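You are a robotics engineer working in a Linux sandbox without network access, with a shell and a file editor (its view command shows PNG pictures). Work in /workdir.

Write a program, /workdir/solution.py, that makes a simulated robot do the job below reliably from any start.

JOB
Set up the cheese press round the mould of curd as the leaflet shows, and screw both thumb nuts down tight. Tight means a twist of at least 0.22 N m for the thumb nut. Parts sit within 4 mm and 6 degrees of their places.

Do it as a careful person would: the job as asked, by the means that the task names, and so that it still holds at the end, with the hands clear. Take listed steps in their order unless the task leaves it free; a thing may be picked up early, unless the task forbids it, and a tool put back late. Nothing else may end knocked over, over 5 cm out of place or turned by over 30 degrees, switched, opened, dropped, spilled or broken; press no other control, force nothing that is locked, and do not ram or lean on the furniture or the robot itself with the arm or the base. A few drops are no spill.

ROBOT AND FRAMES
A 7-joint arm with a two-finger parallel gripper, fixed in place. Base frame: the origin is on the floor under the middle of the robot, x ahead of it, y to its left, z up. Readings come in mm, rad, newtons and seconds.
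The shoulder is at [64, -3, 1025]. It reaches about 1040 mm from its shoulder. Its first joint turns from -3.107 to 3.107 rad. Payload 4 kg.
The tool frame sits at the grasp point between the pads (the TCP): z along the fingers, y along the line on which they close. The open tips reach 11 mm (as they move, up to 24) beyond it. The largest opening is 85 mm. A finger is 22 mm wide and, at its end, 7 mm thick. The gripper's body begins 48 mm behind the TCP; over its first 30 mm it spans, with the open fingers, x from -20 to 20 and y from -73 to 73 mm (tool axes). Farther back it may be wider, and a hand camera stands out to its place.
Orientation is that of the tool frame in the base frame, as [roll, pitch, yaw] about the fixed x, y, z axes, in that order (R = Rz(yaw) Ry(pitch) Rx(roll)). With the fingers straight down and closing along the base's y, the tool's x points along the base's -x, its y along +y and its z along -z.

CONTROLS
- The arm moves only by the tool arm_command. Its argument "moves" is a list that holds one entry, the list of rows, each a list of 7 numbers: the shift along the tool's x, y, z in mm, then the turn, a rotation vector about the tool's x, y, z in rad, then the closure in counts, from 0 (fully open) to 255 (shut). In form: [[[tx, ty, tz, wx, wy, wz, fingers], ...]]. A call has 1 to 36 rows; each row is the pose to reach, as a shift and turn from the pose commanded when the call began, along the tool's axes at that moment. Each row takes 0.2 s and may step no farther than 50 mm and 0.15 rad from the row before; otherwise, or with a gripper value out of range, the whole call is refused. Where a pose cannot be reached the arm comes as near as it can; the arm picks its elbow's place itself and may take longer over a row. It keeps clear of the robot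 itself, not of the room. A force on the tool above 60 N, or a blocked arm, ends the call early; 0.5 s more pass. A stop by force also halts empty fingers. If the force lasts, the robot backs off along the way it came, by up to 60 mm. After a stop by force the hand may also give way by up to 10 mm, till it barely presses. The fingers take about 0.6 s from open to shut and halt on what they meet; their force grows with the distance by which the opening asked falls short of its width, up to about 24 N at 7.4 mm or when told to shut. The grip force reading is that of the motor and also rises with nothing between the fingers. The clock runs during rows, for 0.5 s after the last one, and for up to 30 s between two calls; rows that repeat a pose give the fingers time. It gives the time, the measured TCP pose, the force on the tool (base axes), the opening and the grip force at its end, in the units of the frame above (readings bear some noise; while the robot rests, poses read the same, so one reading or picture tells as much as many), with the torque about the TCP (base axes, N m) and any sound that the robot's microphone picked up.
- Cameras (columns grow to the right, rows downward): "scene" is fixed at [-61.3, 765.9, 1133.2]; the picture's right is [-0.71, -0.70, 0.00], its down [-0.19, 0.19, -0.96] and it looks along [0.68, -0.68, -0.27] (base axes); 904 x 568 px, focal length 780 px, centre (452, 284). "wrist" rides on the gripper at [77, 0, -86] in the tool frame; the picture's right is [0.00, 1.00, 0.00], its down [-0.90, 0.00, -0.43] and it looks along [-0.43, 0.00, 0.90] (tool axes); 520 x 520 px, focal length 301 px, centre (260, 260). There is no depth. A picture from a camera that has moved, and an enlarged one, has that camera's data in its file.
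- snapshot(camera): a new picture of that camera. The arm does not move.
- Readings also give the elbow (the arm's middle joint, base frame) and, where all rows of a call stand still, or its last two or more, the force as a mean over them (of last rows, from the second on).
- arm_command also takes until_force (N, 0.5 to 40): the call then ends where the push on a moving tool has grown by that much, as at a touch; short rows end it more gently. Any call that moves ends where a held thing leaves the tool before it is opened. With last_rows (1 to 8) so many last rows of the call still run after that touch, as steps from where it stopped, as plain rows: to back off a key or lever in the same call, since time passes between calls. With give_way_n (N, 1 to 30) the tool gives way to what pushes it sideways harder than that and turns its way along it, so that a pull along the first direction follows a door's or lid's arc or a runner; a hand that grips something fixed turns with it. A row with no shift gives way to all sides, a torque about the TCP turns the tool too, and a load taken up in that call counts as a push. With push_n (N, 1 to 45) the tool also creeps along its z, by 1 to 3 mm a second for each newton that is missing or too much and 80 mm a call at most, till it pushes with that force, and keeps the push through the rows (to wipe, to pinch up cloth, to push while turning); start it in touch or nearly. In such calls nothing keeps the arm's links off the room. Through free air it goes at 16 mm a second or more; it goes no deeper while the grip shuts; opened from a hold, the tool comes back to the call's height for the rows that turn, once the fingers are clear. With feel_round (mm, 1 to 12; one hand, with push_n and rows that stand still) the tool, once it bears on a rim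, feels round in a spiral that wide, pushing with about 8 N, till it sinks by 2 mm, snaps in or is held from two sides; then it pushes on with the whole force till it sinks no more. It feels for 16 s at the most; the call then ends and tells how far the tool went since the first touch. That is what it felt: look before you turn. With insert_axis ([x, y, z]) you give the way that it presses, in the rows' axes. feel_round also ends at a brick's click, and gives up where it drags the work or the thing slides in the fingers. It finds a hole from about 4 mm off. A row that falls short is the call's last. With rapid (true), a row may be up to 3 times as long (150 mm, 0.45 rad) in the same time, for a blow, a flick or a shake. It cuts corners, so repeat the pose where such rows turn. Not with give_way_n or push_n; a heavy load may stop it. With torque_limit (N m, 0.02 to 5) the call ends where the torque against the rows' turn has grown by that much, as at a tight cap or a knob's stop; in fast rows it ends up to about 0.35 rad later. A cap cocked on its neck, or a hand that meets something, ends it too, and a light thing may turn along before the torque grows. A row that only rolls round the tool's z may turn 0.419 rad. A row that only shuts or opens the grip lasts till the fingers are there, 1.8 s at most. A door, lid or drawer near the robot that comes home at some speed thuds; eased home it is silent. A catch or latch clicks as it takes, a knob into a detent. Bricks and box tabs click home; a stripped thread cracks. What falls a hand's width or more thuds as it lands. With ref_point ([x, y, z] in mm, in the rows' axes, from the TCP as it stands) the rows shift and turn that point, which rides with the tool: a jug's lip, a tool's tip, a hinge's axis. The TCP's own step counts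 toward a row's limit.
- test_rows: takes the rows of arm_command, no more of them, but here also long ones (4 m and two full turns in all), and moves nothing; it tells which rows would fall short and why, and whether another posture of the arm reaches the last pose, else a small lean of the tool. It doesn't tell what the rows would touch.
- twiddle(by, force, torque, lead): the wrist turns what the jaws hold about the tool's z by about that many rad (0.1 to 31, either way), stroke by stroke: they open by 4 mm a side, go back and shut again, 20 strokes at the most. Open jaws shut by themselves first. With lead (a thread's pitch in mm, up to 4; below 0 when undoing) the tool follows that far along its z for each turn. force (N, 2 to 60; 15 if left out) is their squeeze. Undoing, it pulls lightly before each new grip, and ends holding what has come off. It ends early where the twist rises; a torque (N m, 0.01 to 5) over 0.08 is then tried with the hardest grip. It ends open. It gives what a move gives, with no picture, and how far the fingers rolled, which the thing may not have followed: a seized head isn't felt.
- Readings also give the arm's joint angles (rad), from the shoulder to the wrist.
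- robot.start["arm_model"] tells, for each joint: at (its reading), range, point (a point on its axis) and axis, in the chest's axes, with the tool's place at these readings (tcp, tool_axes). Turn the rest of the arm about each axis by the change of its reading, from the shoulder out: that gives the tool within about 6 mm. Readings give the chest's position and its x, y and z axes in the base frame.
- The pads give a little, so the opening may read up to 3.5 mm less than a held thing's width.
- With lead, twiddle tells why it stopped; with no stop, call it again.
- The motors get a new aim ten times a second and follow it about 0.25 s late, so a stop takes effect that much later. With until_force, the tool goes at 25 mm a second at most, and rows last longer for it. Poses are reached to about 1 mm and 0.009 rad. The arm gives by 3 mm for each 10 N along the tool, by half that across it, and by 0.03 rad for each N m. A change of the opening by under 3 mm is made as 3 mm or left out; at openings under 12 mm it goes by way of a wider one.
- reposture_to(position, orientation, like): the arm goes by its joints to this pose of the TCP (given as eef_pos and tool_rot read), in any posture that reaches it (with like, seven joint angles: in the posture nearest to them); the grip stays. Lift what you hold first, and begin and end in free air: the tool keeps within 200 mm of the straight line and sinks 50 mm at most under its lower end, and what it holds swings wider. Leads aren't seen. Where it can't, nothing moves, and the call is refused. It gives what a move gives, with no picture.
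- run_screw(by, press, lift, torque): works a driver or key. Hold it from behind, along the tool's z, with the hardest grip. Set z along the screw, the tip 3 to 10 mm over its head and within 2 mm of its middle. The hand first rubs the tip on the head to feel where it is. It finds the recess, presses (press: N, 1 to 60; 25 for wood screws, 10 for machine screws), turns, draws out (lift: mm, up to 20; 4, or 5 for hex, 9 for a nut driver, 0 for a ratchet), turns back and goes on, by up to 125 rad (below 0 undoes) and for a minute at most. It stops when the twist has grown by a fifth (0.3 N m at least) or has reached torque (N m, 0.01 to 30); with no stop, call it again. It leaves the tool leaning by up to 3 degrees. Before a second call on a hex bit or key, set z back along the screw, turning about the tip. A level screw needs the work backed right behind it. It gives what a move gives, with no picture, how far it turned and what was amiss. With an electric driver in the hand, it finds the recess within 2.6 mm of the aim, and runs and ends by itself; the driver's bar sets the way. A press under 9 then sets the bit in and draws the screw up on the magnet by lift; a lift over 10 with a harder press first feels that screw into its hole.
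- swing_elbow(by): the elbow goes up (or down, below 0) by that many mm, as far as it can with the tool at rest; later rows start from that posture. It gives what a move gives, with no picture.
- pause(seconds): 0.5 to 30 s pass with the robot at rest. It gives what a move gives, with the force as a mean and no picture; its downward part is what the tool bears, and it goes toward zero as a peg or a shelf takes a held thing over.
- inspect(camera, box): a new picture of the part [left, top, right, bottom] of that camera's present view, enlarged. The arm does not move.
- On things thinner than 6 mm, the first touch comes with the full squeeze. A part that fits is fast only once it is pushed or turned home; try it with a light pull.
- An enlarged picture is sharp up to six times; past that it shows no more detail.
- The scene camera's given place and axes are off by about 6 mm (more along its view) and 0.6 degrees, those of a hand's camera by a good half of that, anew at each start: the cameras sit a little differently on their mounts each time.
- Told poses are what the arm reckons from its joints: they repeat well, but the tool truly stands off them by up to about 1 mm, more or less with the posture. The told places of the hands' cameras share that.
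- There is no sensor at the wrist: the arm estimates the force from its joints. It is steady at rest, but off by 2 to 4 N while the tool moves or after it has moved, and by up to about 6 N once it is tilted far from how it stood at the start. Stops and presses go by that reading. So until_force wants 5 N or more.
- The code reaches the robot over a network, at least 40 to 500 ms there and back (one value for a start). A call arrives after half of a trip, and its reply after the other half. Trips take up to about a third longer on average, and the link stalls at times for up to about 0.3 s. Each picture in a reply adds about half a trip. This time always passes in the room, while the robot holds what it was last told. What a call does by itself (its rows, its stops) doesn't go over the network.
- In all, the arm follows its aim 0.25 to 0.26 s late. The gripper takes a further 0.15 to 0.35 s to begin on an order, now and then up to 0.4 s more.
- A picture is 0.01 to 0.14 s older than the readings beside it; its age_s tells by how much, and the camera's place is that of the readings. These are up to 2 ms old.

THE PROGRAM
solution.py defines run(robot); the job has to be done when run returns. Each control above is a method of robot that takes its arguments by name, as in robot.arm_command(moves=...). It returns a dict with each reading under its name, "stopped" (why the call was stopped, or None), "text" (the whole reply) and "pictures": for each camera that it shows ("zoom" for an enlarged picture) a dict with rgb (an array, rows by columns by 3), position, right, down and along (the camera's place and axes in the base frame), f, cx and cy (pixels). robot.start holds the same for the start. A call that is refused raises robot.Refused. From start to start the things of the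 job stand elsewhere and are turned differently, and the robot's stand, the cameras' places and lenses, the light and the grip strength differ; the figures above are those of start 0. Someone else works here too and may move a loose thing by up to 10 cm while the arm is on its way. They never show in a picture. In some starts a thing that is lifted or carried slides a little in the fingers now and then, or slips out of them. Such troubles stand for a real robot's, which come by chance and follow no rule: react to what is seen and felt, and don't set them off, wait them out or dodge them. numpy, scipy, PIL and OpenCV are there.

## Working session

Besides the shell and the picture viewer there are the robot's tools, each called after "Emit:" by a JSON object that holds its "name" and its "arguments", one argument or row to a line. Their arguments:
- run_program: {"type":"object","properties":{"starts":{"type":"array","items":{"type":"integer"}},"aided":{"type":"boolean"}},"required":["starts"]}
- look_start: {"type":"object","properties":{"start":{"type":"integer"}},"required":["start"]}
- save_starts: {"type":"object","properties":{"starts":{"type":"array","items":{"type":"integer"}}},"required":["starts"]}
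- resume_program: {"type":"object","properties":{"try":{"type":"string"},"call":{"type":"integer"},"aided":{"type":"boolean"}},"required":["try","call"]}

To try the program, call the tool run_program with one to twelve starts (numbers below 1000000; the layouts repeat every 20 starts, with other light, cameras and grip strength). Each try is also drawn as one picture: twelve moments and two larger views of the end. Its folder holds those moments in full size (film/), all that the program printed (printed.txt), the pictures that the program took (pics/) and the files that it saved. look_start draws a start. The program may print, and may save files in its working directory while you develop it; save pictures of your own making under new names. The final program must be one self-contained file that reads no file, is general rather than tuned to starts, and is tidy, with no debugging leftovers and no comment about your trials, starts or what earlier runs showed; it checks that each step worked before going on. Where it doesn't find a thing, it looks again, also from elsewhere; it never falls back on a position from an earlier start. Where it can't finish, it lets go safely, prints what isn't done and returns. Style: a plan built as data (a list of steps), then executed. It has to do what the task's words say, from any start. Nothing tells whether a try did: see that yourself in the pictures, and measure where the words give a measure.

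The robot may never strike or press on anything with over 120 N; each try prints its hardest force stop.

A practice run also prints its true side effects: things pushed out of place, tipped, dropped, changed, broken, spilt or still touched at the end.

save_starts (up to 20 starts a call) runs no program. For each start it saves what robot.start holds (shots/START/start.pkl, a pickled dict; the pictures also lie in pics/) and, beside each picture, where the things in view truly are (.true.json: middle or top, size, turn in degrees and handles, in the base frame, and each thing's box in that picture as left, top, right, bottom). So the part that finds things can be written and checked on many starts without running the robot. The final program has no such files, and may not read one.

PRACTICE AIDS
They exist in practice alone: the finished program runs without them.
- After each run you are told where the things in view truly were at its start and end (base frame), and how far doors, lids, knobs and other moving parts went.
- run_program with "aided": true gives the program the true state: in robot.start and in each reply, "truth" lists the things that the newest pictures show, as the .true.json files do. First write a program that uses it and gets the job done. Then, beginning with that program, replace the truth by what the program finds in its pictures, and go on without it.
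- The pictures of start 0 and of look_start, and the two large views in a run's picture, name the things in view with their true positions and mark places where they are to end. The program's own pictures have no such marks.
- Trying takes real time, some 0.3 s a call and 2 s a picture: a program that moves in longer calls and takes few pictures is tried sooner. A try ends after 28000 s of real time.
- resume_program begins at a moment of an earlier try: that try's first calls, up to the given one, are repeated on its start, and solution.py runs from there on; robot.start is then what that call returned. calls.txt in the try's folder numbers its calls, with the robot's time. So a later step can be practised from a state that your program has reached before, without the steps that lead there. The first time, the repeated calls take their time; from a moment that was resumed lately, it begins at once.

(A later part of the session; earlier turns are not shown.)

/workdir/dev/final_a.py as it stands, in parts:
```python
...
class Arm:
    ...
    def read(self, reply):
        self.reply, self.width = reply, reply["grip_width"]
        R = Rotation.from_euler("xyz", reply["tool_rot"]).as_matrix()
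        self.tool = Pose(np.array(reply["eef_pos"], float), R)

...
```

Emit:
{"name": "run_program", "arguments": {
  "starts": [108,109,110,111,112,113,114,115,116,117,118,119]
}}

```text
start 108: the program ran to its end; ended at 1703 s after 865 calls; force stops 0; side effects: none; picture: runs/041_start108/film.png
truly, at the start (base frame, mm): cheese press base middle [631.0, 236.0, 848.0], turned -95.0 degrees; gauge post middle [588.0, -45.0, 782.0], turned -78.0 degrees; whey pan middle [696.0, 484.0, 749.0], turned -99.0 degrees; cheese mould middle [538.0, 460.0, 776.0], turned 153.0 degrees; follower disc middle [713.0, -28.0, 753.0], turned -137.0 degrees; pusher block middle [689.0, -142.0, 760.0], turned -5.0 degrees; dark press bar middle [434.0, 315.0, 749.0], turned -90.0 degrees; pale top bar middle [503.0, 249.0, 748.0], turned -88.0 degrees; brass spring seat middle [852.0, 39.0, 745.0], turned -19.0 degrees; coil spring middle [687.0, 386.0, 758.0], turned 55.0 degrees; brass spring seat middle [562.0, 26.0, 745.0], turned -75.0 degrees; coil spring middle [436.0, -15.0, 758.0], turned 117.0 degrees; thumb nut middle [442.0, 136.0, 750.0], turned -162.0 degrees; thumb nut middle [513.0, -63.0, 750.0], turned -43.0 degrees
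truly, at the end (base frame, mm): cheese press base middle [631.0, 236.0, 848.0], turned -95.0 degrees; gauge post middle [632.0, 236.0, 917.0], turned -53.0 degrees; whey pan middle [631.0, 236.0, 775.0], turned -86.0 degrees; cheese mould middle [631.0, 236.0, 805.0], turned -153.0 degrees; follower disc middle [632.0, 237.0, 831.0], turned -139.0 degrees; pusher block middle [631.0, 237.0, 846.0], turned 6.0 degrees; dark press bar middle [631.0, 237.0, 875.0], turned -95.0 degrees; pale top bar middle [631.0, 236.0, 938.0], turned -95.0 degrees; brass spring seat middle [638.0, 321.0, 889.0], turned -58.0 degrees; coil spring middle [625.0, 152.0, 911.0], turned 128.0 degrees; brass spring seat middle [624.0, 152.0, 889.0], turned -62.0 degrees; coil spring middle [638.0, 320.0, 912.0], turned -116.0 degrees; thumb nut middle [624.0, 151.0, 955.0], turned -105.0 degrees; thumb nut middle [638.0, 321.0, 956.0], turned -78.0 degrees
truly, parts that move: green mailer tuck flap turns from 90 (shut) to 0 (open) degrees: -0 at the start, -0 to -0 on the way, -0 at the end; green mailer right lid wing turns from 90 (shut) to 0 (open) degrees: 0 at the start, 0 to 0 on the way, 0 at the end
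seat 1: the part slipped out of the fingers
seat 1: the part slipped out of the fingers
seat 1: the part slipped out of the fingers
nut 2: the part slipped out of the fingers
The press is set up and both nuts are tight.

start 109: the program ran to its end; ended at 1762 s after 741 calls; force stops 0; side effects: none; picture: runs/041_start109/film.png
truly, at the start (base frame, mm): cheese press base middle [644.0, 116.0, 848.0], turned -98.0 degrees; gauge post middle [635.0, -182.0, 782.0], turned -57.0 degrees; whey pan middle [665.0, 350.0, 749.0], turned -95.0 degrees; cheese mould middle [509.0, 348.0, 776.0], turned -153.0 degrees; follower disc middle [668.0, -283.0, 753.0], turned -125.0 degrees; pusher block middle [550.0, -163.0, 760.0], turned 55.0 degrees; dark press bar middle [442.0, 109.0, 749.0], turned -92.0 degrees; pale top bar middle [512.0, 66.0, 748.0], turned -93.0 degrees; brass spring seat middle [623.0, -102.0, 745.0], turned -147.0 degrees; coil spring middle [421.0, -81.0, 758.0], turned 75.0 degrees; brass spring seat middle [575.0, -46.0, 745.0], turned 83.0 degrees; coil spring middle [465.0, -77.0, 758.0], turned 125.0 degrees; thumb nut middle [702.0, -83.0, 750.0], turned -43.0 degrees; thumb nut middle [837.0, -132.0, 750.0], turned -120.0 degrees
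truly, at the end (base frame, mm): cheese press base middle [644.0, 117.0, 848.0], turned -98.0 degrees; gauge post middle [645.0, 116.0, 916.0], turned -36.0 degrees; whey pan middle [645.0, 118.0, 775.0], turned -31.0 degrees; cheese mould middle [645.0, 118.0, 805.0], turned -115.0 degrees; follower disc middle [646.0, 117.0, 831.0], turned -104.0 degrees; pusher block middle [646.0, 117.0, 846.0], turned 36.0 degrees; dark press bar middle [644.0, 117.0, 875.0], turned -99.0 degrees; pale top bar middle [645.0, 117.0, 938.0], turned -98.0 degrees; brass spring seat middle [657.0, 201.0, 889.0], turned -51.0 degrees; coil spring middle [658.0, 201.0, 912.0], turned 133.0 degrees; brass spring seat middle [632.0, 33.0, 888.0], turned 131.0 degrees; coil spring middle [631.0, 32.0, 911.0], turned 133.0 degrees; thumb nut middle [632.0, 33.0, 955.0], turned 15.0 degrees; thumb nut middle [657.0, 201.0, 956.0], turned -121.0 degrees; leaflet middle [890.0, 136.0, 873.0], turned -90.0 degrees
truly, parts that move: green mailer right lid wing turns from 90 (shut) to 0 (open) degrees: 0 at the start, 0 to 0 on the way, 0 at the end
seat 1: the part slipped out of the fingers
seat 1: the part slipped out of the fingers
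spring 2: the spring is not where it was seen
The press is set up and both nuts are tight.

start 110: the program ran to its end; ended at 1355 s after 600 calls; force stops 0; side effects: none; picture: runs/041_start110/film.png
truly, at the start (base frame, mm): cheese press base middle [590.0, 100.0, 848.0], turned -90.0 degrees; gauge post middle [610.0, -227.0, 782.0], turned -97.0 degrees; whey pan middle [656.0, 363.0, 749.0], turned -64.0 degrees; cheese mould middle [463.0, 345.0, 776.0], turned 70.0 degrees; follower disc middle [686.0, -98.0, 753.0], turned -156.0 degrees; pusher block middle [404.0, -247.0, 760.0], turned -147.0 degrees; dark press bar middle [389.0, 148.0, 749.0], turned -87.0 degrees; pale top bar middle [447.0, 164.0, 748.0], turned -90.0 degrees; brass spring seat middle [532.0, -322.0, 745.0], turned -33.0 degrees; coil spring middle [714.0, 6.0, 758.0], turned -99.0 degrees; brass spring seat middle [424.0, -100.0, 745.0], turned -2.0 degrees; coil spring middle [555.0, -37.0, 758.0], turned 93.0 degrees; thumb nut middle [474.0, -193.0, 750.0], turned -170.0 degrees; thumb nut middle [704.0, -221.0, 750.0], turned -127.0 degrees
truly, at the end (base frame, mm): cheese press base middle [590.0, 100.0, 848.0], turned -90.0 degrees; gauge post middle [590.0, 100.0, 916.0], turned -67.0 degrees; whey pan middle [591.0, 101.0, 775.0], turned 19.0 degrees; cheese mould middle [592.0, 101.0, 805.0], turned 115.0 degrees; follower disc middle [591.0, 101.0, 831.0], turned -126.0 degrees; pusher block middle [591.0, 101.0, 846.0], turned -117.0 degrees; dark press bar middle [590.0, 100.0, 875.0], turned 90.0 degrees; pale top bar middle [590.0, 100.0, 938.0], turned -90.0 degrees; brass spring seat middle [591.0, 185.0, 889.0], turned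 85.0 degrees; coil spring middle [591.0, 185.0, 912.0], turned -4.0 degrees; brass spring seat middle [590.0, 15.0, 888.0], turned -45.0 degrees; coil spring middle [591.0, 14.0, 911.0], turned 172.0 degrees; thumb nut middle [590.0, 15.0, 955.0], turned -99.0 degrees; thumb nut middle [590.0, 185.0, 956.0], turned -95.0 degrees; leaflet middle [873.0, 130.0, 873.0], turned -88.0 degrees
truly, parts that move: green mailer right lid wing turns from 90 (shut) to 0 (open) degrees: 0 at the start, 0 to 0 on the way, 0 at the end
seat 1: the part slipped out of the fingers
The press is set up and both nuts are tight.

start 111: the program ran to its end; ended at 1826 s after 1116 calls; force stops 0; side effects: press spring0 on the floor; picture: runs/041_start111/film.png
truly, at the start (base frame, mm): cheese press base middle [642.0, 148.0, 848.0], turned -103.0 degrees; gauge post middle [578.0, -166.0, 782.0], turned -116.0 degrees; whey pan middle [775.0, 396.0, 749.0], turned -163.0 degrees; cheese mould middle [499.0, 400.0, 776.0], turned -150.0 degrees; follower disc middle [697.0, -55.0, 753.0], turned 171.0 degrees; pusher block middle [696.0, -155.0, 760.0], turned -160.0 degrees; dark press bar middle [432.0, 138.0, 749.0], turned 88.0 degrees; pale top bar middle [494.0, 154.0, 748.0], turned -94.0 degrees; brass spring seat middle [619.0, -30.0, 745.0], turned 79.0 degrees; coil spring middle [456.0, -20.0, 758.0], turned -103.0 degrees; brass spring seat middle [490.0, -160.0, 745.0], turned 162.0 degrees; coil spring middle [612.0, -110.0, 758.0], turned 45.0 degrees; thumb nut middle [522.0, -66.0, 750.0], turned 134.0 degrees; thumb nut middle [685.0, -258.0, 750.0], turned 108.0 degrees; leaflet middle [476.0, -565.0, 873.0], turned 90.0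 degrees; green mailer right lid wing middle [704.0, -443.0, 741.0], turned to 0.0 degrees (shut 90.0, open 0.0)
truly, at the end (base frame, mm): cheese press base middle [642.0, 148.0, 848.0], turned -103.0 degrees; gauge post middle [642.0, 148.0, 917.0], turned -51.0 degrees; whey pan middle [642.0, 148.0, 775.0], turned -157.0 degrees; cheese mould middle [642.0, 148.0, 806.0], turned -132.0 degrees; follower disc middle [643.0, 148.0, 832.0], turned 158.0 degrees; pusher block middle [643.0, 149.0, 847.0], turned -158.0 degrees; dark press bar middle [642.0, 148.0, 876.0], turned 77.0 degrees; pale top bar middle [494.0, 154.0, 748.0], turned -94.0 degrees; brass spring seat middle [623.0, 66.0, 890.0], turned 82.0 degrees; brass spring seat middle [661.0, 231.0, 890.0], turned -135.0 degrees; coil spring middle [623.0, 64.0, 913.0], turned 85.0 degrees; thumb nut middle [522.0, -66.0, 750.0], turned 134.0 degrees; thumb nut middle [685.0, -258.0, 750.0], turned 108.0 degrees
truly, parts that move: green mailer right lid wing turns from 90 (shut) to 0 (open) degrees: 0 at the start, 0 to 0 on the way, 0 at the end; green mailer right inner wall turns from 90 (shut) to 0 (open) degrees: 0 at the start, 0 to 0 on the way, 0 at the end
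post: the part slipped out of the fingers
post: the post is not where it was seen
spring 2: the part slipped out of the fingers
spring 2: the spring was not found
spring 2: the spring was not found
spring 2: the spring was not found
spring 2: the spring was not found
spring 2: the spring was not found
spring 2: the spring was not found
Not done: spring 2, pale bar, nut 1, nut 2, tightening of the nuts

start 112: the program ran to its end; ended at 1326 s after 548 calls; force stops 0; side effects: none; picture: runs/041_start112/film.png
truly, at the start (base frame, mm): cheese press base middle [613.0, 117.0, 848.0], turned -83.0 degrees; gauge post middle [515.0, -160.0, 782.0], turned -105.0 degrees; whey pan middle [637.0, 318.0, 749.0], turned -86.0 degrees; cheese mould middle [487.0, 346.0, 776.0], turned -71.0 degrees; follower disc middle [631.0, -126.0, 753.0], turned 18.0 degrees; pusher block middle [462.0, -131.0, 760.0], turned -20.0 degrees; dark press bar middle [378.0, 27.0, 749.0], turned -85.0 degrees; pale top bar middle [448.0, 148.0, 748.0], turned 86.0 degrees; brass spring seat middle [547.0, -76.0, 745.0], turned -165.0 degrees; coil spring middle [447.0, -17.0, 758.0], turned 6.0 degrees; brass spring seat middle [657.0, -227.0, 745.0], turned -154.0 degrees; coil spring middle [515.0, -285.0, 758.0], turned 101.0 degrees; thumb nut middle [421.0, -240.0, 750.0], turned -72.0 degrees; thumb nut middle [446.0, -65.0, 750.0], turned -78.0 degrees; salve tin middle [780.0, -295.0, 749.0], turned 90.0 degrees
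truly, at the end (base frame, mm): cheese press base middle [613.0, 118.0, 848.0], turned -83.0 degrees; gauge post middle [613.0, 117.0, 917.0], turned -83.0 degrees; whey pan middle [614.0, 117.0, 775.0], turned 161.0 degrees; cheese mould middle [614.0, 117.0, 805.0], turned -18.0 degrees; follower disc middle [615.0, 117.0, 831.0], turned 40.0 degrees; pusher block middle [614.0, 117.0, 846.0], turned 20.0 degrees; dark press bar middle [613.0, 117.0, 875.0], turned -84.0 degrees; pale top bar middle [613.0, 118.0, 938.0], turned 97.0 degrees; brass spring seat middle [622.0, 33.0, 889.0], turned -159.0 degrees; coil spring middle [622.0, 33.0, 912.0], turned 118.0 degrees; brass spring seat middle [603.0, 201.0, 889.0], turned 107.0 degrees; coil spring middle [602.0, 201.0, 911.0], turned 168.0 degrees; thumb nut middle [603.0, 202.0, 955.0], turned 18.0 degrees; thumb nut middle [623.0, 33.0, 956.0], turned -56.0 degrees; leaflet middle [838.0, 143.0, 873.0], turned -89.0 degrees
truly, parts that move: green mailer right lid wing turns from 90 (shut) to 0 (open) degrees: 0 at the start, 0 to 0 on the way, 0 at the end; green mailer right inner wall turns from 90 (shut) to 0 (open) degrees: 0 at the start, 0 to 0 on the way, 0 at the end
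The press is set up and both nuts are tight.

start 113: the program ran to its end; ended at 1437 s after 541 calls; force stops 0; side effects: none; picture: runs/041_start113/film.png
truly, at the start (base frame, mm): cheese press base middle [591.0, 245.0, 848.0], turned -79.0 degrees; gauge post middle [552.0, -85.0, 782.0], turned -105.0 degrees; whey pan middle [599.0, 536.0, 749.0], turned 157.0 degrees; cheese mould middle [426.0, 530.0, 776.0], turned -136.0 degrees; follower disc middle [502.0, 48.0, 753.0], turned 14.0 degrees; pusher block middle [705.0, 22.0, 760.0], turned 170.0 degrees; dark press bar middle [503.0, 414.0, 749.0], turned 179.0 degrees; pale top bar middle [415.0, 255.0, 748.0], turned -63.0 degrees; brass spring seat middle [597.0, 9.0, 745.0], turned 12.0 degrees; coil spring middle [642.0, 70.0, 758.0], turned -131.0 degrees; brass spring seat middle [650.0, -108.0, 745.0], turned 120.0 degrees; coil spring middle [432.0, -83.0, 758.0], turned -55.0 degrees; thumb nut middle [490.0, -42.0, 750.0], turned 70.0 degrees; thumb nut middle [401.0, 80.0, 750.0], turned 46.0 degrees; leaflet middle [860.0, 324.0, 873.0], turned -98.0 degrees
truly, at the end (base frame, mm): cheese press base middle [592.0, 245.0, 848.0], turned -78.0 degrees; gauge post middle [592.0, 245.0, 917.0], turned -64.0 degrees; whey pan middle [592.0, 245.0, 775.0], turned 152.0 degrees; cheese mould middle [592.0, 245.0, 805.0], turned -95.0 degrees; follower disc middle [592.0, 245.0, 831.0], turned 26.0 degrees; pusher block middle [592.0, 245.0, 846.0], turned -179.0 degrees; dark press bar middle [592.0, 245.0, 875.0], turned -78.0 degrees; pale top bar middle [592.0, 245.0, 938.0], turned -78.0 degrees; brass spring seat middle [609.0, 162.0, 889.0], turned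 -37.0 degrees; coil spring middle [609.0, 162.0, 911.0], turned -109.0 degrees; brass spring seat middle [575.0, 329.0, 889.0], turned -124.0 degrees; coil spring middle [575.0, 328.0, 912.0], turned 3.0 degrees; thumb nut middle [574.0, 328.0, 956.0], turned 99.0 degrees; thumb nut middle [609.0, 162.0, 955.0], turned 97.0 degrees; leaflet middle [860.0, 324.0, 873.0], turned -98.0 degrees
truly, parts that move: green mailer tuck flap turns from 90 (shut) to 0 (open) degrees: -0 at the start, -0 to -0 on the way, -0 at the end; green mailer right lid wing turns from 90 (shut) to 0 (open) degrees: 0 at the start, 0 to 0 on the way, 0 at the end
The press is set up and both nuts are tight.

start 114: the program ran to its end; ended at 1588 s after 681 calls; force stops 0; side effects: none; picture: runs/041_start114/film.png
truly, at the start (base frame, mm): cheese press base middle [723.0, 190.0, 848.0], turned -89.0 degrees; gauge post middle [628.0, 22.0, 782.0], turned -87.0 degrees; whey pan middle [721.0, 448.0, 749.0], turned 76.0 degrees; cheese mould middle [571.0, 376.0, 776.0], turned -104.0 degrees; follower disc middle [767.0, -24.0, 753.0], turned -78.0 degrees; pusher block middle [729.0, -169.0, 760.0], turned -123.0 degrees; dark press bar middle [463.0, 360.0, 749.0], turned -84.0 degrees; pale top bar middle [572.0, 164.0, 748.0], turned -90.0 degrees; brass spring seat middle [671.0, -149.0, 745.0], turned 87.0 degrees; coil spring middle [679.0, 12.0, 758.0], turned 74.0 degrees; brass spring seat middle [515.0, 212.0, 745.0], turned -76.0 degrees; coil spring middle [566.0, -4.0, 758.0], turned 85.0 degrees; thumb nut middle [577.0, -74.0, 750.0], turned -83.0 degrees; thumb nut middle [487.0, -34.0, 750.0], turned 149.0 degrees
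truly, at the end (base frame, mm): cheese press base middle [724.0, 190.0, 848.0], turned -89.0 degrees; gauge post middle [723.0, 190.0, 917.0], turned -71.0 degrees; whey pan middle [724.0, 190.0, 775.0], turned 42.0 degrees; cheese mould middle [724.0, 190.0, 805.0], turned -72.0 degrees; follower disc middle [724.0, 190.0, 831.0], turned -46.0 degrees; pusher block middle [724.0, 191.0, 846.0], turned -104.0 degrees; dark press bar middle [723.0, 189.0, 875.0], turned -89.0 degrees; pale top bar middle [723.0, 190.0, 938.0], turned -89.0 degrees; brass spring seat middle [722.0, 275.0, 888.0], turned 9.0 degrees; coil spring middle [726.0, 105.0, 912.0], turned 119.0 degrees; brass spring seat middle [725.0, 105.0, 890.0], turned -29.0 degrees; coil spring middle [721.0, 274.0, 911.0], turned 165.0 degrees; thumb nut middle [725.0, 105.0, 956.0], turned -71.0 degrees; thumb nut middle [722.0, 275.0, 955.0], turned -45.0 degrees
truly, parts that move: green mailer right lid wing turns from 90 (shut) to 0 (open) degrees: 0 at the start, 0 to 0 on the way, 0 at the end
mould: the mould is not where it was seen
seat 2: the part slipped out of the fingers
The press is set up and both nuts are tight.

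start 115: the program ran to its end; ended at 1417 s after 541 calls; force stops 0; side effects: none; picture: runs/041_start115/film.png
truly, at the start (base frame, mm): cheese press base middle [609.0, 291.0, 848.0], turned -87.0 degrees; gauge post middle [482.0, 1.0, 782.0], turned -97.0 degrees; whey pan middle [636.0, 511.0, 749.0], turned -101.0 degrees; cheese mould middle [440.0, 546.0, 776.0], turned 158.0 degrees; follower disc middle [630.0, 82.0, 753.0], turned -39.0 degrees; pusher block middle [804.0, 27.0, 760.0], turned -74.0 degrees; dark press bar middle [399.0, 308.0, 749.0], turned -92.0 degrees; pale top bar middle [470.0, 341.0, 748.0], turned -96.0 degrees; brass spring seat middle [335.0, 374.0, 745.0], turned -58.0 degrees; coil spring middle [476.0, 176.0, 758.0], turned 57.0 degrees; brass spring seat middle [569.0, -74.0, 745.0], turned 127.0 degrees; coil spring middle [420.0, 51.0, 758.0], turned -73.0 degrees; thumb nut middle [501.0, 127.0, 750.0], turned -174.0 degrees; thumb nut middle [399.0, -78.0, 750.0], turned 10.0 degrees
truly, at the end (base frame, mm): cheese press base middle [609.0, 291.0, 848.0], turned -87.0 degrees; gauge post middle [609.0, 292.0, 917.0], turned -66.0 degrees; whey pan middle [609.0, 292.0, 775.0], turned -112.0 degrees; cheese mould middle [609.0, 292.0, 805.0], turned -152.0 degrees; follower disc middle [609.0, 292.0, 831.0], turned -50.0 degrees; pusher block middle [609.0, 292.0, 846.0], turned -85.0 degrees; dark press bar middle [609.0, 292.0, 875.0], turned -87.0 degrees; pale top bar middle [609.0, 291.0, 938.0], turned -86.0 degrees; brass spring seat middle [604.0, 376.0, 889.0], turned -55.0 degrees; coil spring middle [616.0, 207.0, 911.0], turned 118.0 degrees; brass spring seat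 middle [614.0, 207.0, 889.0], turned -79.0 degrees; coil spring middle [604.0, 376.0, 912.0], turned -129.0 degrees; thumb nut middle [614.0, 206.0, 955.0], turned -79.0 degrees; thumb nut middle [604.0, 376.0, 956.0], turned 150.0 degrees
truly, parts that move: green mailer tuck flap turns from 90 (shut) to 0 (open) degrees: -0 at the start, -0 to -0 on the way, -0 at the end; green mailer right lid wing turns from 90 (shut) to 0 (open) degrees: 0 at the start, 0 to 0 on the way, 0 at the end
The press is set up and both nuts are tight.

start 116: the program ran to its end; ended at 1344 s after 608 calls; force stops 0; side effects: none; picture: runs/041_start116/film.png
truly, at the start (base frame, mm): cheese press base middle [590.0, 200.0, 848.0], turned -90.0 degrees; gauge post middle [575.0, -114.0, 782.0], turned -66.0 degrees; whey pan middle [609.0, 429.0, 749.0], turned 33.0 degrees; cheese mould middle [426.0, 488.0, 776.0], turned -92.0 degrees; follower disc middle [678.0, -27.0, 753.0], turned -84.0 degrees; pusher block middle [765.0, -118.0, 760.0], turned 150.0 degrees; dark press bar middle [378.0, 206.0, 749.0], turned -92.0 degrees; pale top bar middle [450.0, 298.0, 748.0], turned -95.0 degrees; brass spring seat middle [570.0, 41.0, 745.0], turned 104.0 degrees; coil spring middle [452.0, 136.0, 758.0], turned -104.0 degrees; brass spring seat middle [474.0, 17.0, 745.0], turned 2.0 degrees; coil spring middle [434.0, -122.0, 758.0], turned 85.0 degrees; thumb nut middle [403.0, 25.0, 750.0], turned 122.0 degrees; thumb nut middle [422.0, -192.0, 750.0], turned -164.0 degrees
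truly, at the end (base frame, mm): cheese press base middle [590.0, 200.0, 848.0], turned -90.0 degrees; gauge post middle [591.0, 200.0, 917.0], turned -36.0 degrees; whey pan middle [590.0, 200.0, 775.0], turned 123.0 degrees; cheese mould middle [591.0, 200.0, 805.0], turned -64.0 degrees; follower disc middle [591.0, 200.0, 831.0], turned -77.0 degrees; pusher block middle [591.0, 200.0, 846.0], turned 165.0 degrees; dark press bar middle [591.0, 200.0, 875.0], turned 90.0 degrees; pale top bar middle [591.0, 200.0, 938.0], turned -90.0 degrees; brass spring seat middle [591.0, 115.0, 889.0], turned 150.0 degrees; coil spring middle [592.0, 115.0, 911.0], turned -148.0 degrees; brass spring seat middle [591.0, 285.0, 889.0], turned 106.0 degrees; coil spring middle [591.0, 285.0, 912.0], turned 155.0 degrees; thumb nut middle [591.0, 115.0, 955.0], turned 171.0 degrees; thumb nut middle [590.0, 285.0, 956.0], turned -118.0 degrees; leaflet middle [864.0, 276.0, 873.0], turned -90.0 degrees
truly, parts that move: green mailer tuck flap turns from 90 (shut) to 0 (open) degrees: -0 at the start, -0 to -0 on the way, -0 at the end; green mailer right lid wing turns from 90 (shut) to 0 (open) degrees: 0 at the start, 0 to 0 on the way, 0 at the end; green mailer right back ear turns from 90 (shut) to 0 (open) degrees: 0 at the start, 0 to 0 on the way, 0 at the end
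follower: the part slipped out of the fingers
The press is set up and both nuts are tight.

start 117: the program ran to its end; ended at 1729 s after 820 calls; force stops 0; side effects: none; picture: runs/041_start117/film.png
truly, at the start (base frame, mm): cheese press base middle [703.0, 93.0, 848.0], turned -87.0 degrees; gauge post middle [581.0, -232.0, 782.0], turned -89.0 degrees; whey pan middle [811.0, 342.0, 749.0], turned -21.0 degrees; cheese mould middle [546.0, 349.0, 776.0], turned 68.0 degrees; follower disc middle [761.0, -86.0, 753.0], turned -97.0 degrees; pusher block middle [629.0, -103.0, 760.0], turned -140.0 degrees; dark press bar middle [490.0, 105.0, 749.0], turned -98.0 degrees; pale top bar middle [575.0, 77.0, 748.0], turned -85.0 degrees; brass spring seat middle [690.0, 307.0, 745.0], turned 42.0 degrees; coil spring middle [812.0, -255.0, 758.0], turned -156.0 degrees; brass spring seat middle [490.0, -275.0, 745.0], turned 163.0 degrees; coil spring middle [689.0, -295.0, 758.0], turned 71.0 degrees; thumb nut middle [559.0, -70.0, 750.0], turned -167.0 degrees; thumb nut middle [488.0, -96.0, 750.0], turned -111.0 degrees; leaflet middle [526.0, -615.0, 873.0], turned 90.0 degrees
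truly, at the end (base frame, mm): cheese press base middle [703.0, 93.0, 848.0], turned -87.0 degrees; gauge post middle [704.0, 94.0, 917.0], turned -55.0 degrees; whey pan middle [704.0, 94.0, 775.0], turned 18.0 degrees; cheese mould middle [704.0, 94.0, 805.0], turned 133.0 degrees; follower disc middle [704.0, 94.0, 831.0], turned -108.0 degrees; pusher block middle [704.0, 94.0, 846.0], turned -39.0 degrees; dark press bar middle [703.0, 94.0, 875.0], turned 93.0 degrees; pale top bar middle [704.0, 94.0, 938.0], turned -87.0 degrees; brass spring seat middle [708.0, 9.0, 888.0], turned 33.0 degrees; coil spring middle [709.0, 9.0, 911.0], turned -126.0 degrees; brass spring seat middle [699.0, 178.0, 889.0], turned 122.0 degrees; coil spring middle [700.0, 178.0, 912.0], turned 137.0 degrees; thumb nut middle [708.0, 8.0, 955.0], turned -106.0 degrees; thumb nut middle [698.0, 178.0, 956.0], turned -138.0 degrees
truly, parts that move: green mailer right lid wing turns from 90 (shut) to 0 (open) degrees: 0 at the start, 0 to 0 on the way, 0 at the end
mould: the fingers met something at the mould
block: the part slipped out of the fingers
dark bar: the part slipped out of the fingers
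seat 1: the part slipped out of the fingers
The press is set up and both nuts are tight.

start 118: the program ran to its end; ended at 1493 s after 660 calls; force stops 0; side effects: none; picture: runs/041_start118/film.png
truly, at the start (base frame, mm): cheese press base middle [597.0, 286.0, 848.0], turned -91.0 degrees; gauge post middle [661.0, 86.0, 782.0], turned -86.0 degrees; whey pan middle [620.0, 509.0, 749.0], turned -109.0 degrees; cheese mould middle [413.0, 484.0, 776.0], turned -135.0 degrees; follower disc middle [406.0, -34.0, 753.0], turned -17.0 degrees; pusher block middle [699.0, -6.0, 760.0], turned 38.0 degrees; dark press bar middle [386.0, 263.0, 749.0], turned -90.0 degrees; pale top bar middle [465.0, 282.0, 748.0], turned -98.0 degrees; brass spring seat middle [545.0, 119.0, 745.0], turned -13.0 degrees; coil spring middle [518.0, -36.0, 758.0], turned 157.0 degrees; brass spring seat middle [559.0, -102.0, 745.0], turned -77.0 degrees; coil spring middle [619.0, -38.0, 758.0], turned -145.0 degrees; thumb nut middle [602.0, 87.0, 750.0], turned -67.0 degrees; thumb nut middle [497.0, 53.0, 750.0], turned -33.0 degrees; salve tin middle [780.0, -95.0, 749.0], turned 90.0 degrees
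truly, at the end (base frame, mm): cheese press base middle [597.0, 286.0, 848.0], turned -90.0 degrees; gauge post middle [597.0, 286.0, 917.0], turned -73.0 degrees; whey pan middle [597.0, 286.0, 775.0], turned -111.0 degrees; cheese mould middle [597.0, 286.0, 805.0], turned -106.0 degrees; follower disc middle [597.0, 287.0, 831.0], turned -17.0 degrees; pusher block middle [597.0, 287.0, 846.0], turned 37.0 degrees; dark press bar middle [597.0, 286.0, 875.0], turned -91.0 degrees; pale top bar middle [598.0, 286.0, 938.0], turned -91.0 degrees; brass spring seat middle [597.0, 202.0, 889.0], turned -31.0 degrees; coil spring middle [599.0, 371.0, 912.0], turned 160.0 degrees; brass spring seat middle [598.0, 371.0, 889.0], turned 26.0 degrees; coil spring middle [597.0, 201.0, 911.0], turned -117.0 degrees; thumb nut middle [597.0, 201.0, 955.0], turned -7.0 degrees; thumb nut middle [598.0, 371.0, 956.0], turned -3.0 degrees
truly, parts that move: green mailer tuck flap turns from 90 (shut) to 0 (open) degrees: -0 at the start, -0 to -0 on the way, -0 at the end; green mailer right lid wing turns from 90 (shut) to 0 (open) degrees: 0 at the start, 0 to 0 on the way, 0 at the end; green mailer right back ear turns from 90 (shut) to 0 (open) degrees: 0 at the start, 0 to 0 on the way, 0 at the end
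pan: the part slipped out of the fingers
spring 1: the nut has been moved
The press is set up and both nuts are tight.

start 119: the program ran to its end; ended at 1609 s after 830 calls; force stops 0; side effects: none; picture: runs/041_start119/film.png
truly, at the start (base frame, mm): cheese press base middle [674.0, 75.0, 848.0], turned -90.0 degrees; gauge post middle [550.0, -129.0, 782.0], turned -121.0 degrees; whey pan middle [682.0, 289.0, 749.0], turned 147.0 degrees; cheese mould middle [497.0, 332.0, 776.0], turned -178.0 degrees; follower disc middle [762.0, -101.0, 753.0], turned -93.0 degrees; pusher block middle [842.0, -196.0, 760.0], turned 173.0 degrees; dark press bar middle [478.0, 120.0, 749.0], turned -87.0 degrees; pale top bar middle [542.0, 105.0, 748.0], turned -94.0 degrees; brass spring seat middle [761.0, -192.0, 745.0], turned -136.0 degrees; coil spring middle [586.0, -260.0, 758.0], turned 53.0 degrees; brass spring seat middle [610.0, -156.0, 745.0], turned 121.0 degrees; coil spring middle [753.0, -241.0, 758.0], turned 108.0 degrees; thumb nut middle [542.0, -203.0, 750.0], turned 78.0 degrees; thumb nut middle [697.0, -317.0, 750.0], turned 94.0 degrees
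truly, at the end (base frame, mm): cheese press base middle [675.0, 75.0, 848.0], turned -90.0 degrees; gauge post middle [675.0, 76.0, 917.0], turned -106.0 degrees; whey pan middle [675.0, 76.0, 775.0], turned 11.0 degrees; cheese mould middle [676.0, 76.0, 805.0], turned -122.0 degrees; follower disc middle [676.0, 75.0, 831.0], turned -63.0 degrees; pusher block middle [675.0, 76.0, 846.0], turned 177.0 degrees; dark press bar middle [675.0, 76.0, 875.0], turned -90.0 degrees; pale top bar middle [675.0, 76.0, 938.0], turned -89.0 degrees; brass spring seat middle [674.0, 160.0, 889.0], turned -90.0 degrees; coil spring middle [674.0, 161.0, 912.0], turned 19.0 degrees; brass spring seat middle [675.0, -9.0, 889.0], turned 44.0 degrees; coil spring middle [675.0, -9.0, 911.0], turned 146.0 degrees; thumb nut middle [675.0, -10.0, 955.0], turned 156.0 degrees; thumb nut middle [674.0, 160.0, 956.0], turned 126.0 degrees; leaflet middle [937.0, 112.0, 873.0], turned -91.0 degrees
truly, parts that move: green mailer right lid wing turns from 90 (shut) to 0 (open) degrees: 0 at the start, 0 to 0 on the way, 0 at the end
mould: the part slipped out of the fingers
seat 1: the part slipped out of the fingers
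spring 2: the part slipped out of the fingers
spring 2: the part slipped out of the fingers
The press is set up and both nuts are tight.
```

```bash
cd /workdir && md5sum solution.py dev/final_a.py && wc -l solution.py && python -c "import ast;ast.parse(open('solution.py').read())" && ls runs | tail -15 && ls runs/041_start111 runs/041_start117 && for s in 111 117; do echo "== $s"; cat runs/041_start$s/printed.txt; done
```

```text
1ead9e4330a7f700b3e79b4c12c538a9  solution.py
1ead9e4330a7f700b3e79b4c12c538a9  dev/final_a.py
1478 solution.py
040_start57
040_start63
040_start72
041_start108
041_start109
041_start110
041_start111
041_start112
041_start113
041_start114
041_start115
041_start116
041_start117
041_start118
041_start119
runs/041_start111:
calls.txt
film
film.png
pics
printed.txt
solution.py

runs/041_start117:
calls.txt
film
film.png
pics
printed.txt
solution.py
== 111
post: the part slipped out of the fingers
post: the post is not where it was seen
spring 2: the part slipped out of the fingers
spring 2: the spring was not found
spring 2: the spring was not found
spring 2: the spring was not found
spring 2: the spring was not found
spring 2: the spring was not found
spring 2: the spring was not found
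Not done: spring 2, pale bar, nut 1, nut 2, tightening of the nuts
== 117
mould: the fingers met something at the mould
block: the part slipped out of the fingers
dark bar: the part slipped out of the fingers
seat 1: the part slipped out of the fingers
The press is set up and both nuts are tight.
```

View /workdir/runs/041_start111/film.png

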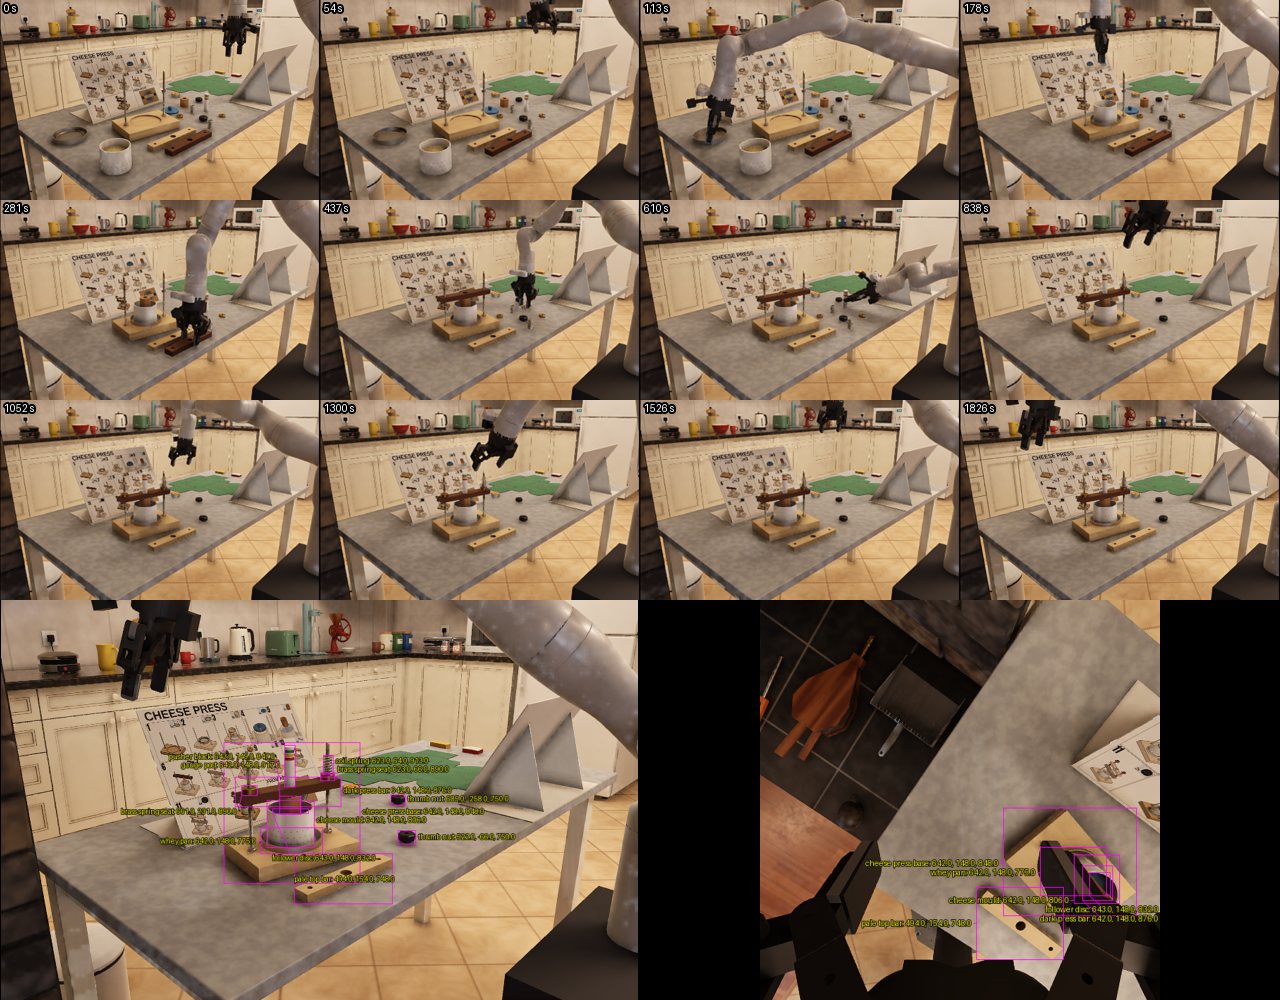

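View /workdir/runs/041_start117/film.png

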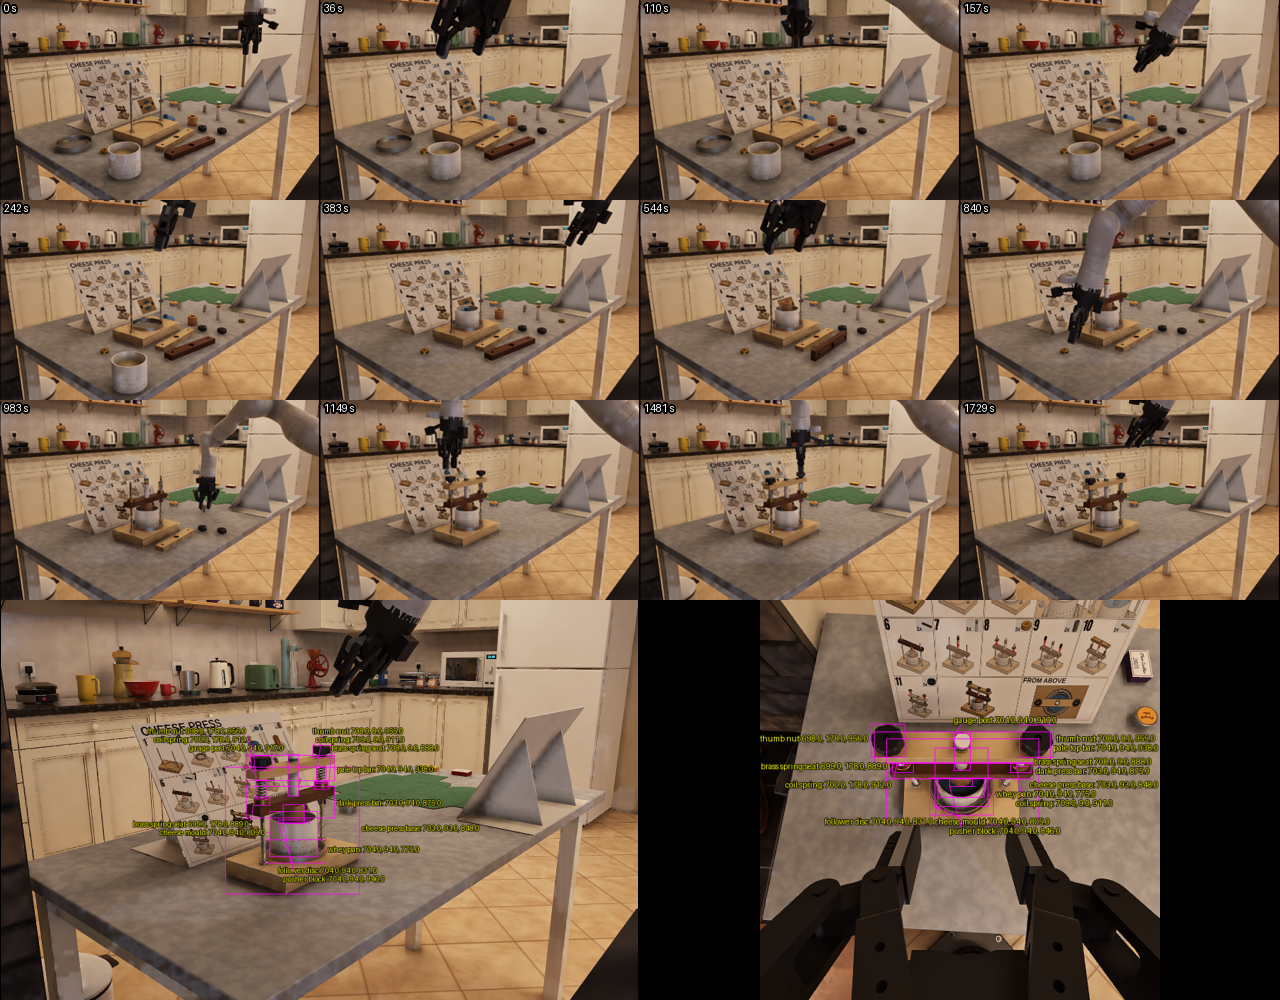

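```bash
cd /workdir && for s in $(seq 108 119); do echo "== $s  slips: $(grep -c slipped runs/041_start$s/printed.txt)  same file: $(cmp -s solution.py runs/041_start$s/solution.py && echo yes || echo no)"; sort runs/041_start$s/printed.txt | uniq -c; done; echo; head -3 runs/041_start117/calls.txt | cut -c1-220; sed -n 40,95p runs/041_start117/calls.txt | cut -c1-200; ls runs/041_start117/pics | grep png | head -60; ls runs/041_start117/film
```

```text
== 108  slips: 4  same file: yes
      1 The press is set up and both nuts are tight.
      1 nut 2: the part slipped out of the fingers
      3 seat 1: the part slipped out of the fingers
== 109  slips: 2  same file: yes
      1 The press is set up and both nuts are tight.
      2 seat 1: the part slipped out of the fingers
      1 spring 2: the spring is not where it was seen
== 110  slips: 1  same file: yes
      1 The press is set up and both nuts are tight.
      1 seat 1: the part slipped out of the fingers
== 111  slips: 2  same file: yes
      1 Not done: spring 2, pale bar, nut 1, nut 2, tightening of the nuts
      1 post: the part slipped out of the fingers
      1 post: the post is not where it was seen
      1 spring 2: the part slipped out of the fingers
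      6 spring 2: the spring was not found
== 112  slips: 0  same file: yes
      1 The press is set up and both nuts are tight.
== 113  slips: 0  same file: yes
      1 The press is set up and both nuts are tight.
== 114  slips: 1  same file: yes
      1 The press is set up and both nuts are tight.
      1 mould: the mould is not where it was seen
      1 seat 2: the part slipped out of the fingers
== 115  slips: 0  same file: yes
      1 The press is set up and both nuts are tight.
== 116  slips: 1  same file: yes
      1 The press is set up and both nuts are tight.
      1 follower: the part slipped out of the fingers
== 117  slips: 3  same file: yes
      1 The press is set up and both nuts are tight.
      1 block: the part slipped out of the fingers
      1 dark bar: the part slipped out of the fingers
      1 mould: the fingers met something at the mould
      1 seat 1: the part slipped out of the fingers
== 118  slips: 1  same file: yes
      1 The press is set up and both nuts are tight.
      1 pan: the part slipped out of the fingers
      1 spring 1: the nut has been moved
== 119  slips: 4  same file: yes
      1 The press is set up and both nuts are tight.
      1 mould: the part slipped out of the fingers
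      1 seat 1: the part slipped out of the fingers
      2 spring 2: the part slipped out of the fingers

1 1.6 s arm_command
2 3.1 s arm_command
3 4.1 s arm_command
40 47.4 s inspect
41 47.8 s snapshot
42 49.6 s arm_command
43 50.5 s arm_command
44 50.7 s inspect
45 51.1 s snapshot
46 53.0 s arm_command
47 53.9 s arm_command
48 54.1 s inspect
49 54.4 s snapshot
50 57.8 s arm_command
51 59.7 s reposture_to
52 60.7 s arm_command
53 60.9 s inspect
54 61.2 s snapshot
55 62.6 s arm_command
56 63.5 s arm_command
57 63.8 s inspect
58 64.1 s snapshot
59 71.3 s arm_command
60 72.2 s arm_command
61 73.1 s arm_command
62 73.3 s inspect
63 76.7 s arm_command
64 77.7 s arm_command
65 77.8 s inspect
66 81.3 s arm_command
67 82.2 s arm_command
68 83.1 s arm_command
69 83.3 s inspect
70 110.5 s arm_command
71 114.2 s arm_command
72 116.3 s arm_command
73 117.3 s arm_command
74 117.5 s snapshot
75 118.6 s arm_command
76 122.7 s arm_command
77 123.6 s arm_command
78 124.0 s inspect
79 125.1 s arm_command
80 126.5 s arm_command
81 127.5 s arm_command
82 128.4 s arm_command
83 131.7 s arm_command
84 135.0 s arm_command
85 137.4 s arm_command
86 138.3 s arm_command
87 138.5 s inspect
88 140.1 s arm_command
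89 143.8 s arm_command
90 144.7 s arm_command
91 146.1 s arm_command
92 147.6 s arm_command
93 149.4 s arm_command
94 152.8 s arm_command
95 153.7 s arm_command
000_scene.png
000_wrist.png
008_zoom.png
009_wrist.png
013_zoom.png
014_wrist.png
017_zoom.png
018_wrist.png
022_zoom.png
023_wrist.png
029_zoom.png
030_wrist.png
033_zoom.png
035_wrist.png
038_zoom.png
039_wrist.png
043_zoom.png
044_wrist.png
047_zoom.png
049_wrist.png
052_zoom.png
053_wrist.png
057_zoom.png
058_wrist.png
063_zoom.png
064_wrist.png
067_zoom.png
068_wrist.png
073_zoom.png
077_zoom.png
082_zoom.png
089_wrist.png
094_zoom.png
104_zoom.png
115_zoom.png
121_wrist.png
131_zoom.png
134_zoom.png
137_zoom.png
141_zoom.png
144_zoom.png
147_zoom.png
151_zoom.png
154_zoom.png
158_zoom.png
162_zoom.png
167_zoom.png
170_zoom.png
175_wrist.png
180_zoom.png
189_zoom.png
198_zoom.png
203_wrist.png
208_zoom.png
216_zoom.png
227_zoom.png
233_wrist.png
237_zoom.png
249_zoom.png
253_zoom.png
00_0s.png
01_36s.png
02_110s.png
03_157s.png
04_242s.png
05_383s.png
06_544s.png
07_840s.png
08_983s.png
09_1149s.png
10_1481s.png
11_1729s.png
```

```bash
cd /workdir && grep -n "met something" -B22 -A10 solution.py | head -120; grep -nE "open\(|pickle|truth|imwrite|\.save\(|start [0-9]|trial" solution.py
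```

```text
1121-    def is_done(self, step):
1122-        return step.name in self.bench.press or step.name in self.tightened
1123-
1124-    def confirm(self, view, part, reach):
1125-        """Fits a loose part to a close picture, and checks that it is still there."""
1126-        if not convincing(part.kind, self.bench.locate([view], part, reach), 0.5):
1127-            self.bench.loose.remove(part)
1128-            raise Trouble(f"the {part.kind} is not where it was seen")
1129-
1130-    def pick(self, part, grip, spin):
1131-        arm, bench, (opening, width) = self.arm, self.bench, jaws(part.kind, grip)
1132-        part.pose = part.pose.spun(spin)
1133-        arm.fingers(opening)
1134-        bench.travel((part.pose @ grip).shifted(HOVER * Z))
1135-        view = arm.look()
1136-        self.confirm(view, part, 6)
1137-        for other in bench.loose:
1138-            rating = bench.rate([view], other)
1139-            if np.linalg.norm(other.middle - part.middle) < 200 and rating.seen > 0.3 and rating.edges < 0.12:
1140-                raise Trouble(f"the {other.kind} has been moved")
1141-        arm.move((part.pose @ grip).shifted(HOVER * Z))
1142-        if arm.move(part.pose @ grip, 5, TOUCH):
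1143:            raise Trouble(f"the fingers met something at the {part.kind}")
1144-        self.confirm(arm.look(part.middle, part.shape.radius + 8), part, 3)
1145-        if np.linalg.norm((part.pose @ grip).p - arm.tool.p) > 1:
1146-            arm.move(part.pose @ grip)
1147-        arm.fingers(0)
1148-        if not max(width - 4, 1.5) < arm.width < width + 3:
1149-            arm.fingers(opening)
1150-            raise Trouble(f"the fingers missed the {part.kind}")
1151-        ideal, seen = grip.inverse(), arm.tool.inverse() @ part.pose
1152-        bench.hold = Pose(np.array([seen.p[0], ideal.p[1], seen.p[2]]), ideal.R)
1153-        bench.held, arm.held_width, self.origin = part, arm.width, part.pose
--
1371-            self.bench.fit([view], [nut], [0, 0, 6, 0, 0, 0])
1372-            heights[name] = nut.pose.p[2]
1373-        return heights
1374-
1375-    def turn_nut(self, name):
1376-        """Turns a nut down by a few turns. Returns whether it has stopped at the full twist."""
1377-        arm, bench, nut = self.arm, self.bench, self.bench.press[name]
1378-        upright = Pose(nut.pose.p, turn(azimuth(nut.pose.p) * Z))
1379-        grips = (grip_pose("nut", lean) for lean in np.arange(0, 0.2, 0.01))
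1380-        grip = next((g for g in grips if spare_reach(upright @ g) > 0), None)
1381-        if grip is None:
1382-            raise Trouble("a nut cannot be reached")
1383-        arm.fingers(GRIPS["nut"].opening)
1384-        bench.travel(within_reach((upright @ grip).shifted(45 * Z)))
1385-        view = arm.look(nut.middle, 40)
1386-        bench.fit([view], [nut], [5, 5, 0, 0, 0, 0])
1387-        if not convincing("nut", bench.rate([view], nut), 0.35):
1388-            del bench.press[name]
1389-            raise Trouble(f"{name} is not on its rod")
1390-        tool = Pose(nut.pose.p, upright.R) @ grip
1391-        arm.move(within_reach(tool.shifted(16 * Z)), 10)
1392-        if arm.move(tool, 3, TOUCH):
1393:            raise Trouble("the fingers met something at a nut")
1394-        reply = arm.robot.twiddle(by=15.0, lead=PITCH, torque=TIGHT)
1395-        arm.take_up(reply)
1396-        arm.opening = arm.width
1397-        stop = reply["stopped"] or ""
1398-        tight = "rose to the torque" in stop or any(float(x) >= 0.3 for x in re.findall(r"about ([\d.]+) N m", stop))
1399-        if tight:                               # a last stroke, as a new grip can ease the nut off its seat
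1400-            arm.unwind()
1401-            arm.fingers(0)
1402-            arm.roll(0.65, 0.07)
1403-            arm.fingers(GRIPS["nut"].opening)
```

```bash
cd /workdir && sed -n 95,135p runs/041_start117/calls.txt | tr '\n' ';'; python - <<'E'
from PIL import Image, ImageDraw
d='runs/041_start117/pics/'
names=['115_zoom','121_wrist','131_zoom','134_zoom','137_zoom','141_zoom','144_zoom','147_zoom']
W=380
sheet=Image.new('RGB',(W*4,W*2))
for i,n in enumerate(names):
    im=Image.open(d+n+'.png').convert('RGB'); im.thumbnail((W,W))
    ImageDraw.Draw(im).text((4,4),n,fill=(255,255,0))
    sheet.paste(im,((i%4)*W,(i//4)*W))
sheet.save('dev/sheet117.png')
E
```

```text
95 153.7 s arm_command;96 153.9 s inspect;97 157.1 s arm_command;98 160.5 s arm_command;99 162.1 s arm_command;100 163.0 s arm_command;101 163.3 s snapshot;102 164.3 s arm_command;103 168.3 s arm_command;104 173.4 s arm_command;105 174.5 s arm_command;106 176.3 s arm_command;107 181.3 s arm_command;108 183.1 s arm_command;109 183.4 s inspect;110 185.2 s arm_command;111 186.1 s arm_command;112 186.4 s inspect;113 188.3 s arm_command;114 189.2 s arm_command;115 189.5 s inspect;116 192.0 s arm_command;117 193.7 s arm_command;118 194.0 s inspect;119 195.8 s arm_command;120 196.7 s arm_command;121 196.9 s inspect;122 198.5 s arm_command;123 199.5 s arm_command;124 199.7 s inspect;125 202.3 s arm_command;126 203.2 s arm_command;127 203.4 s inspect;128 205.3 s arm_command;129 206.2 s arm_command;130 206.4 s inspect;131 208.3 s arm_command;132 211.7 s reposture_to;133 212.7 s arm_command;134 212.9 s inspect;135 214.8 s arm_command;
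```

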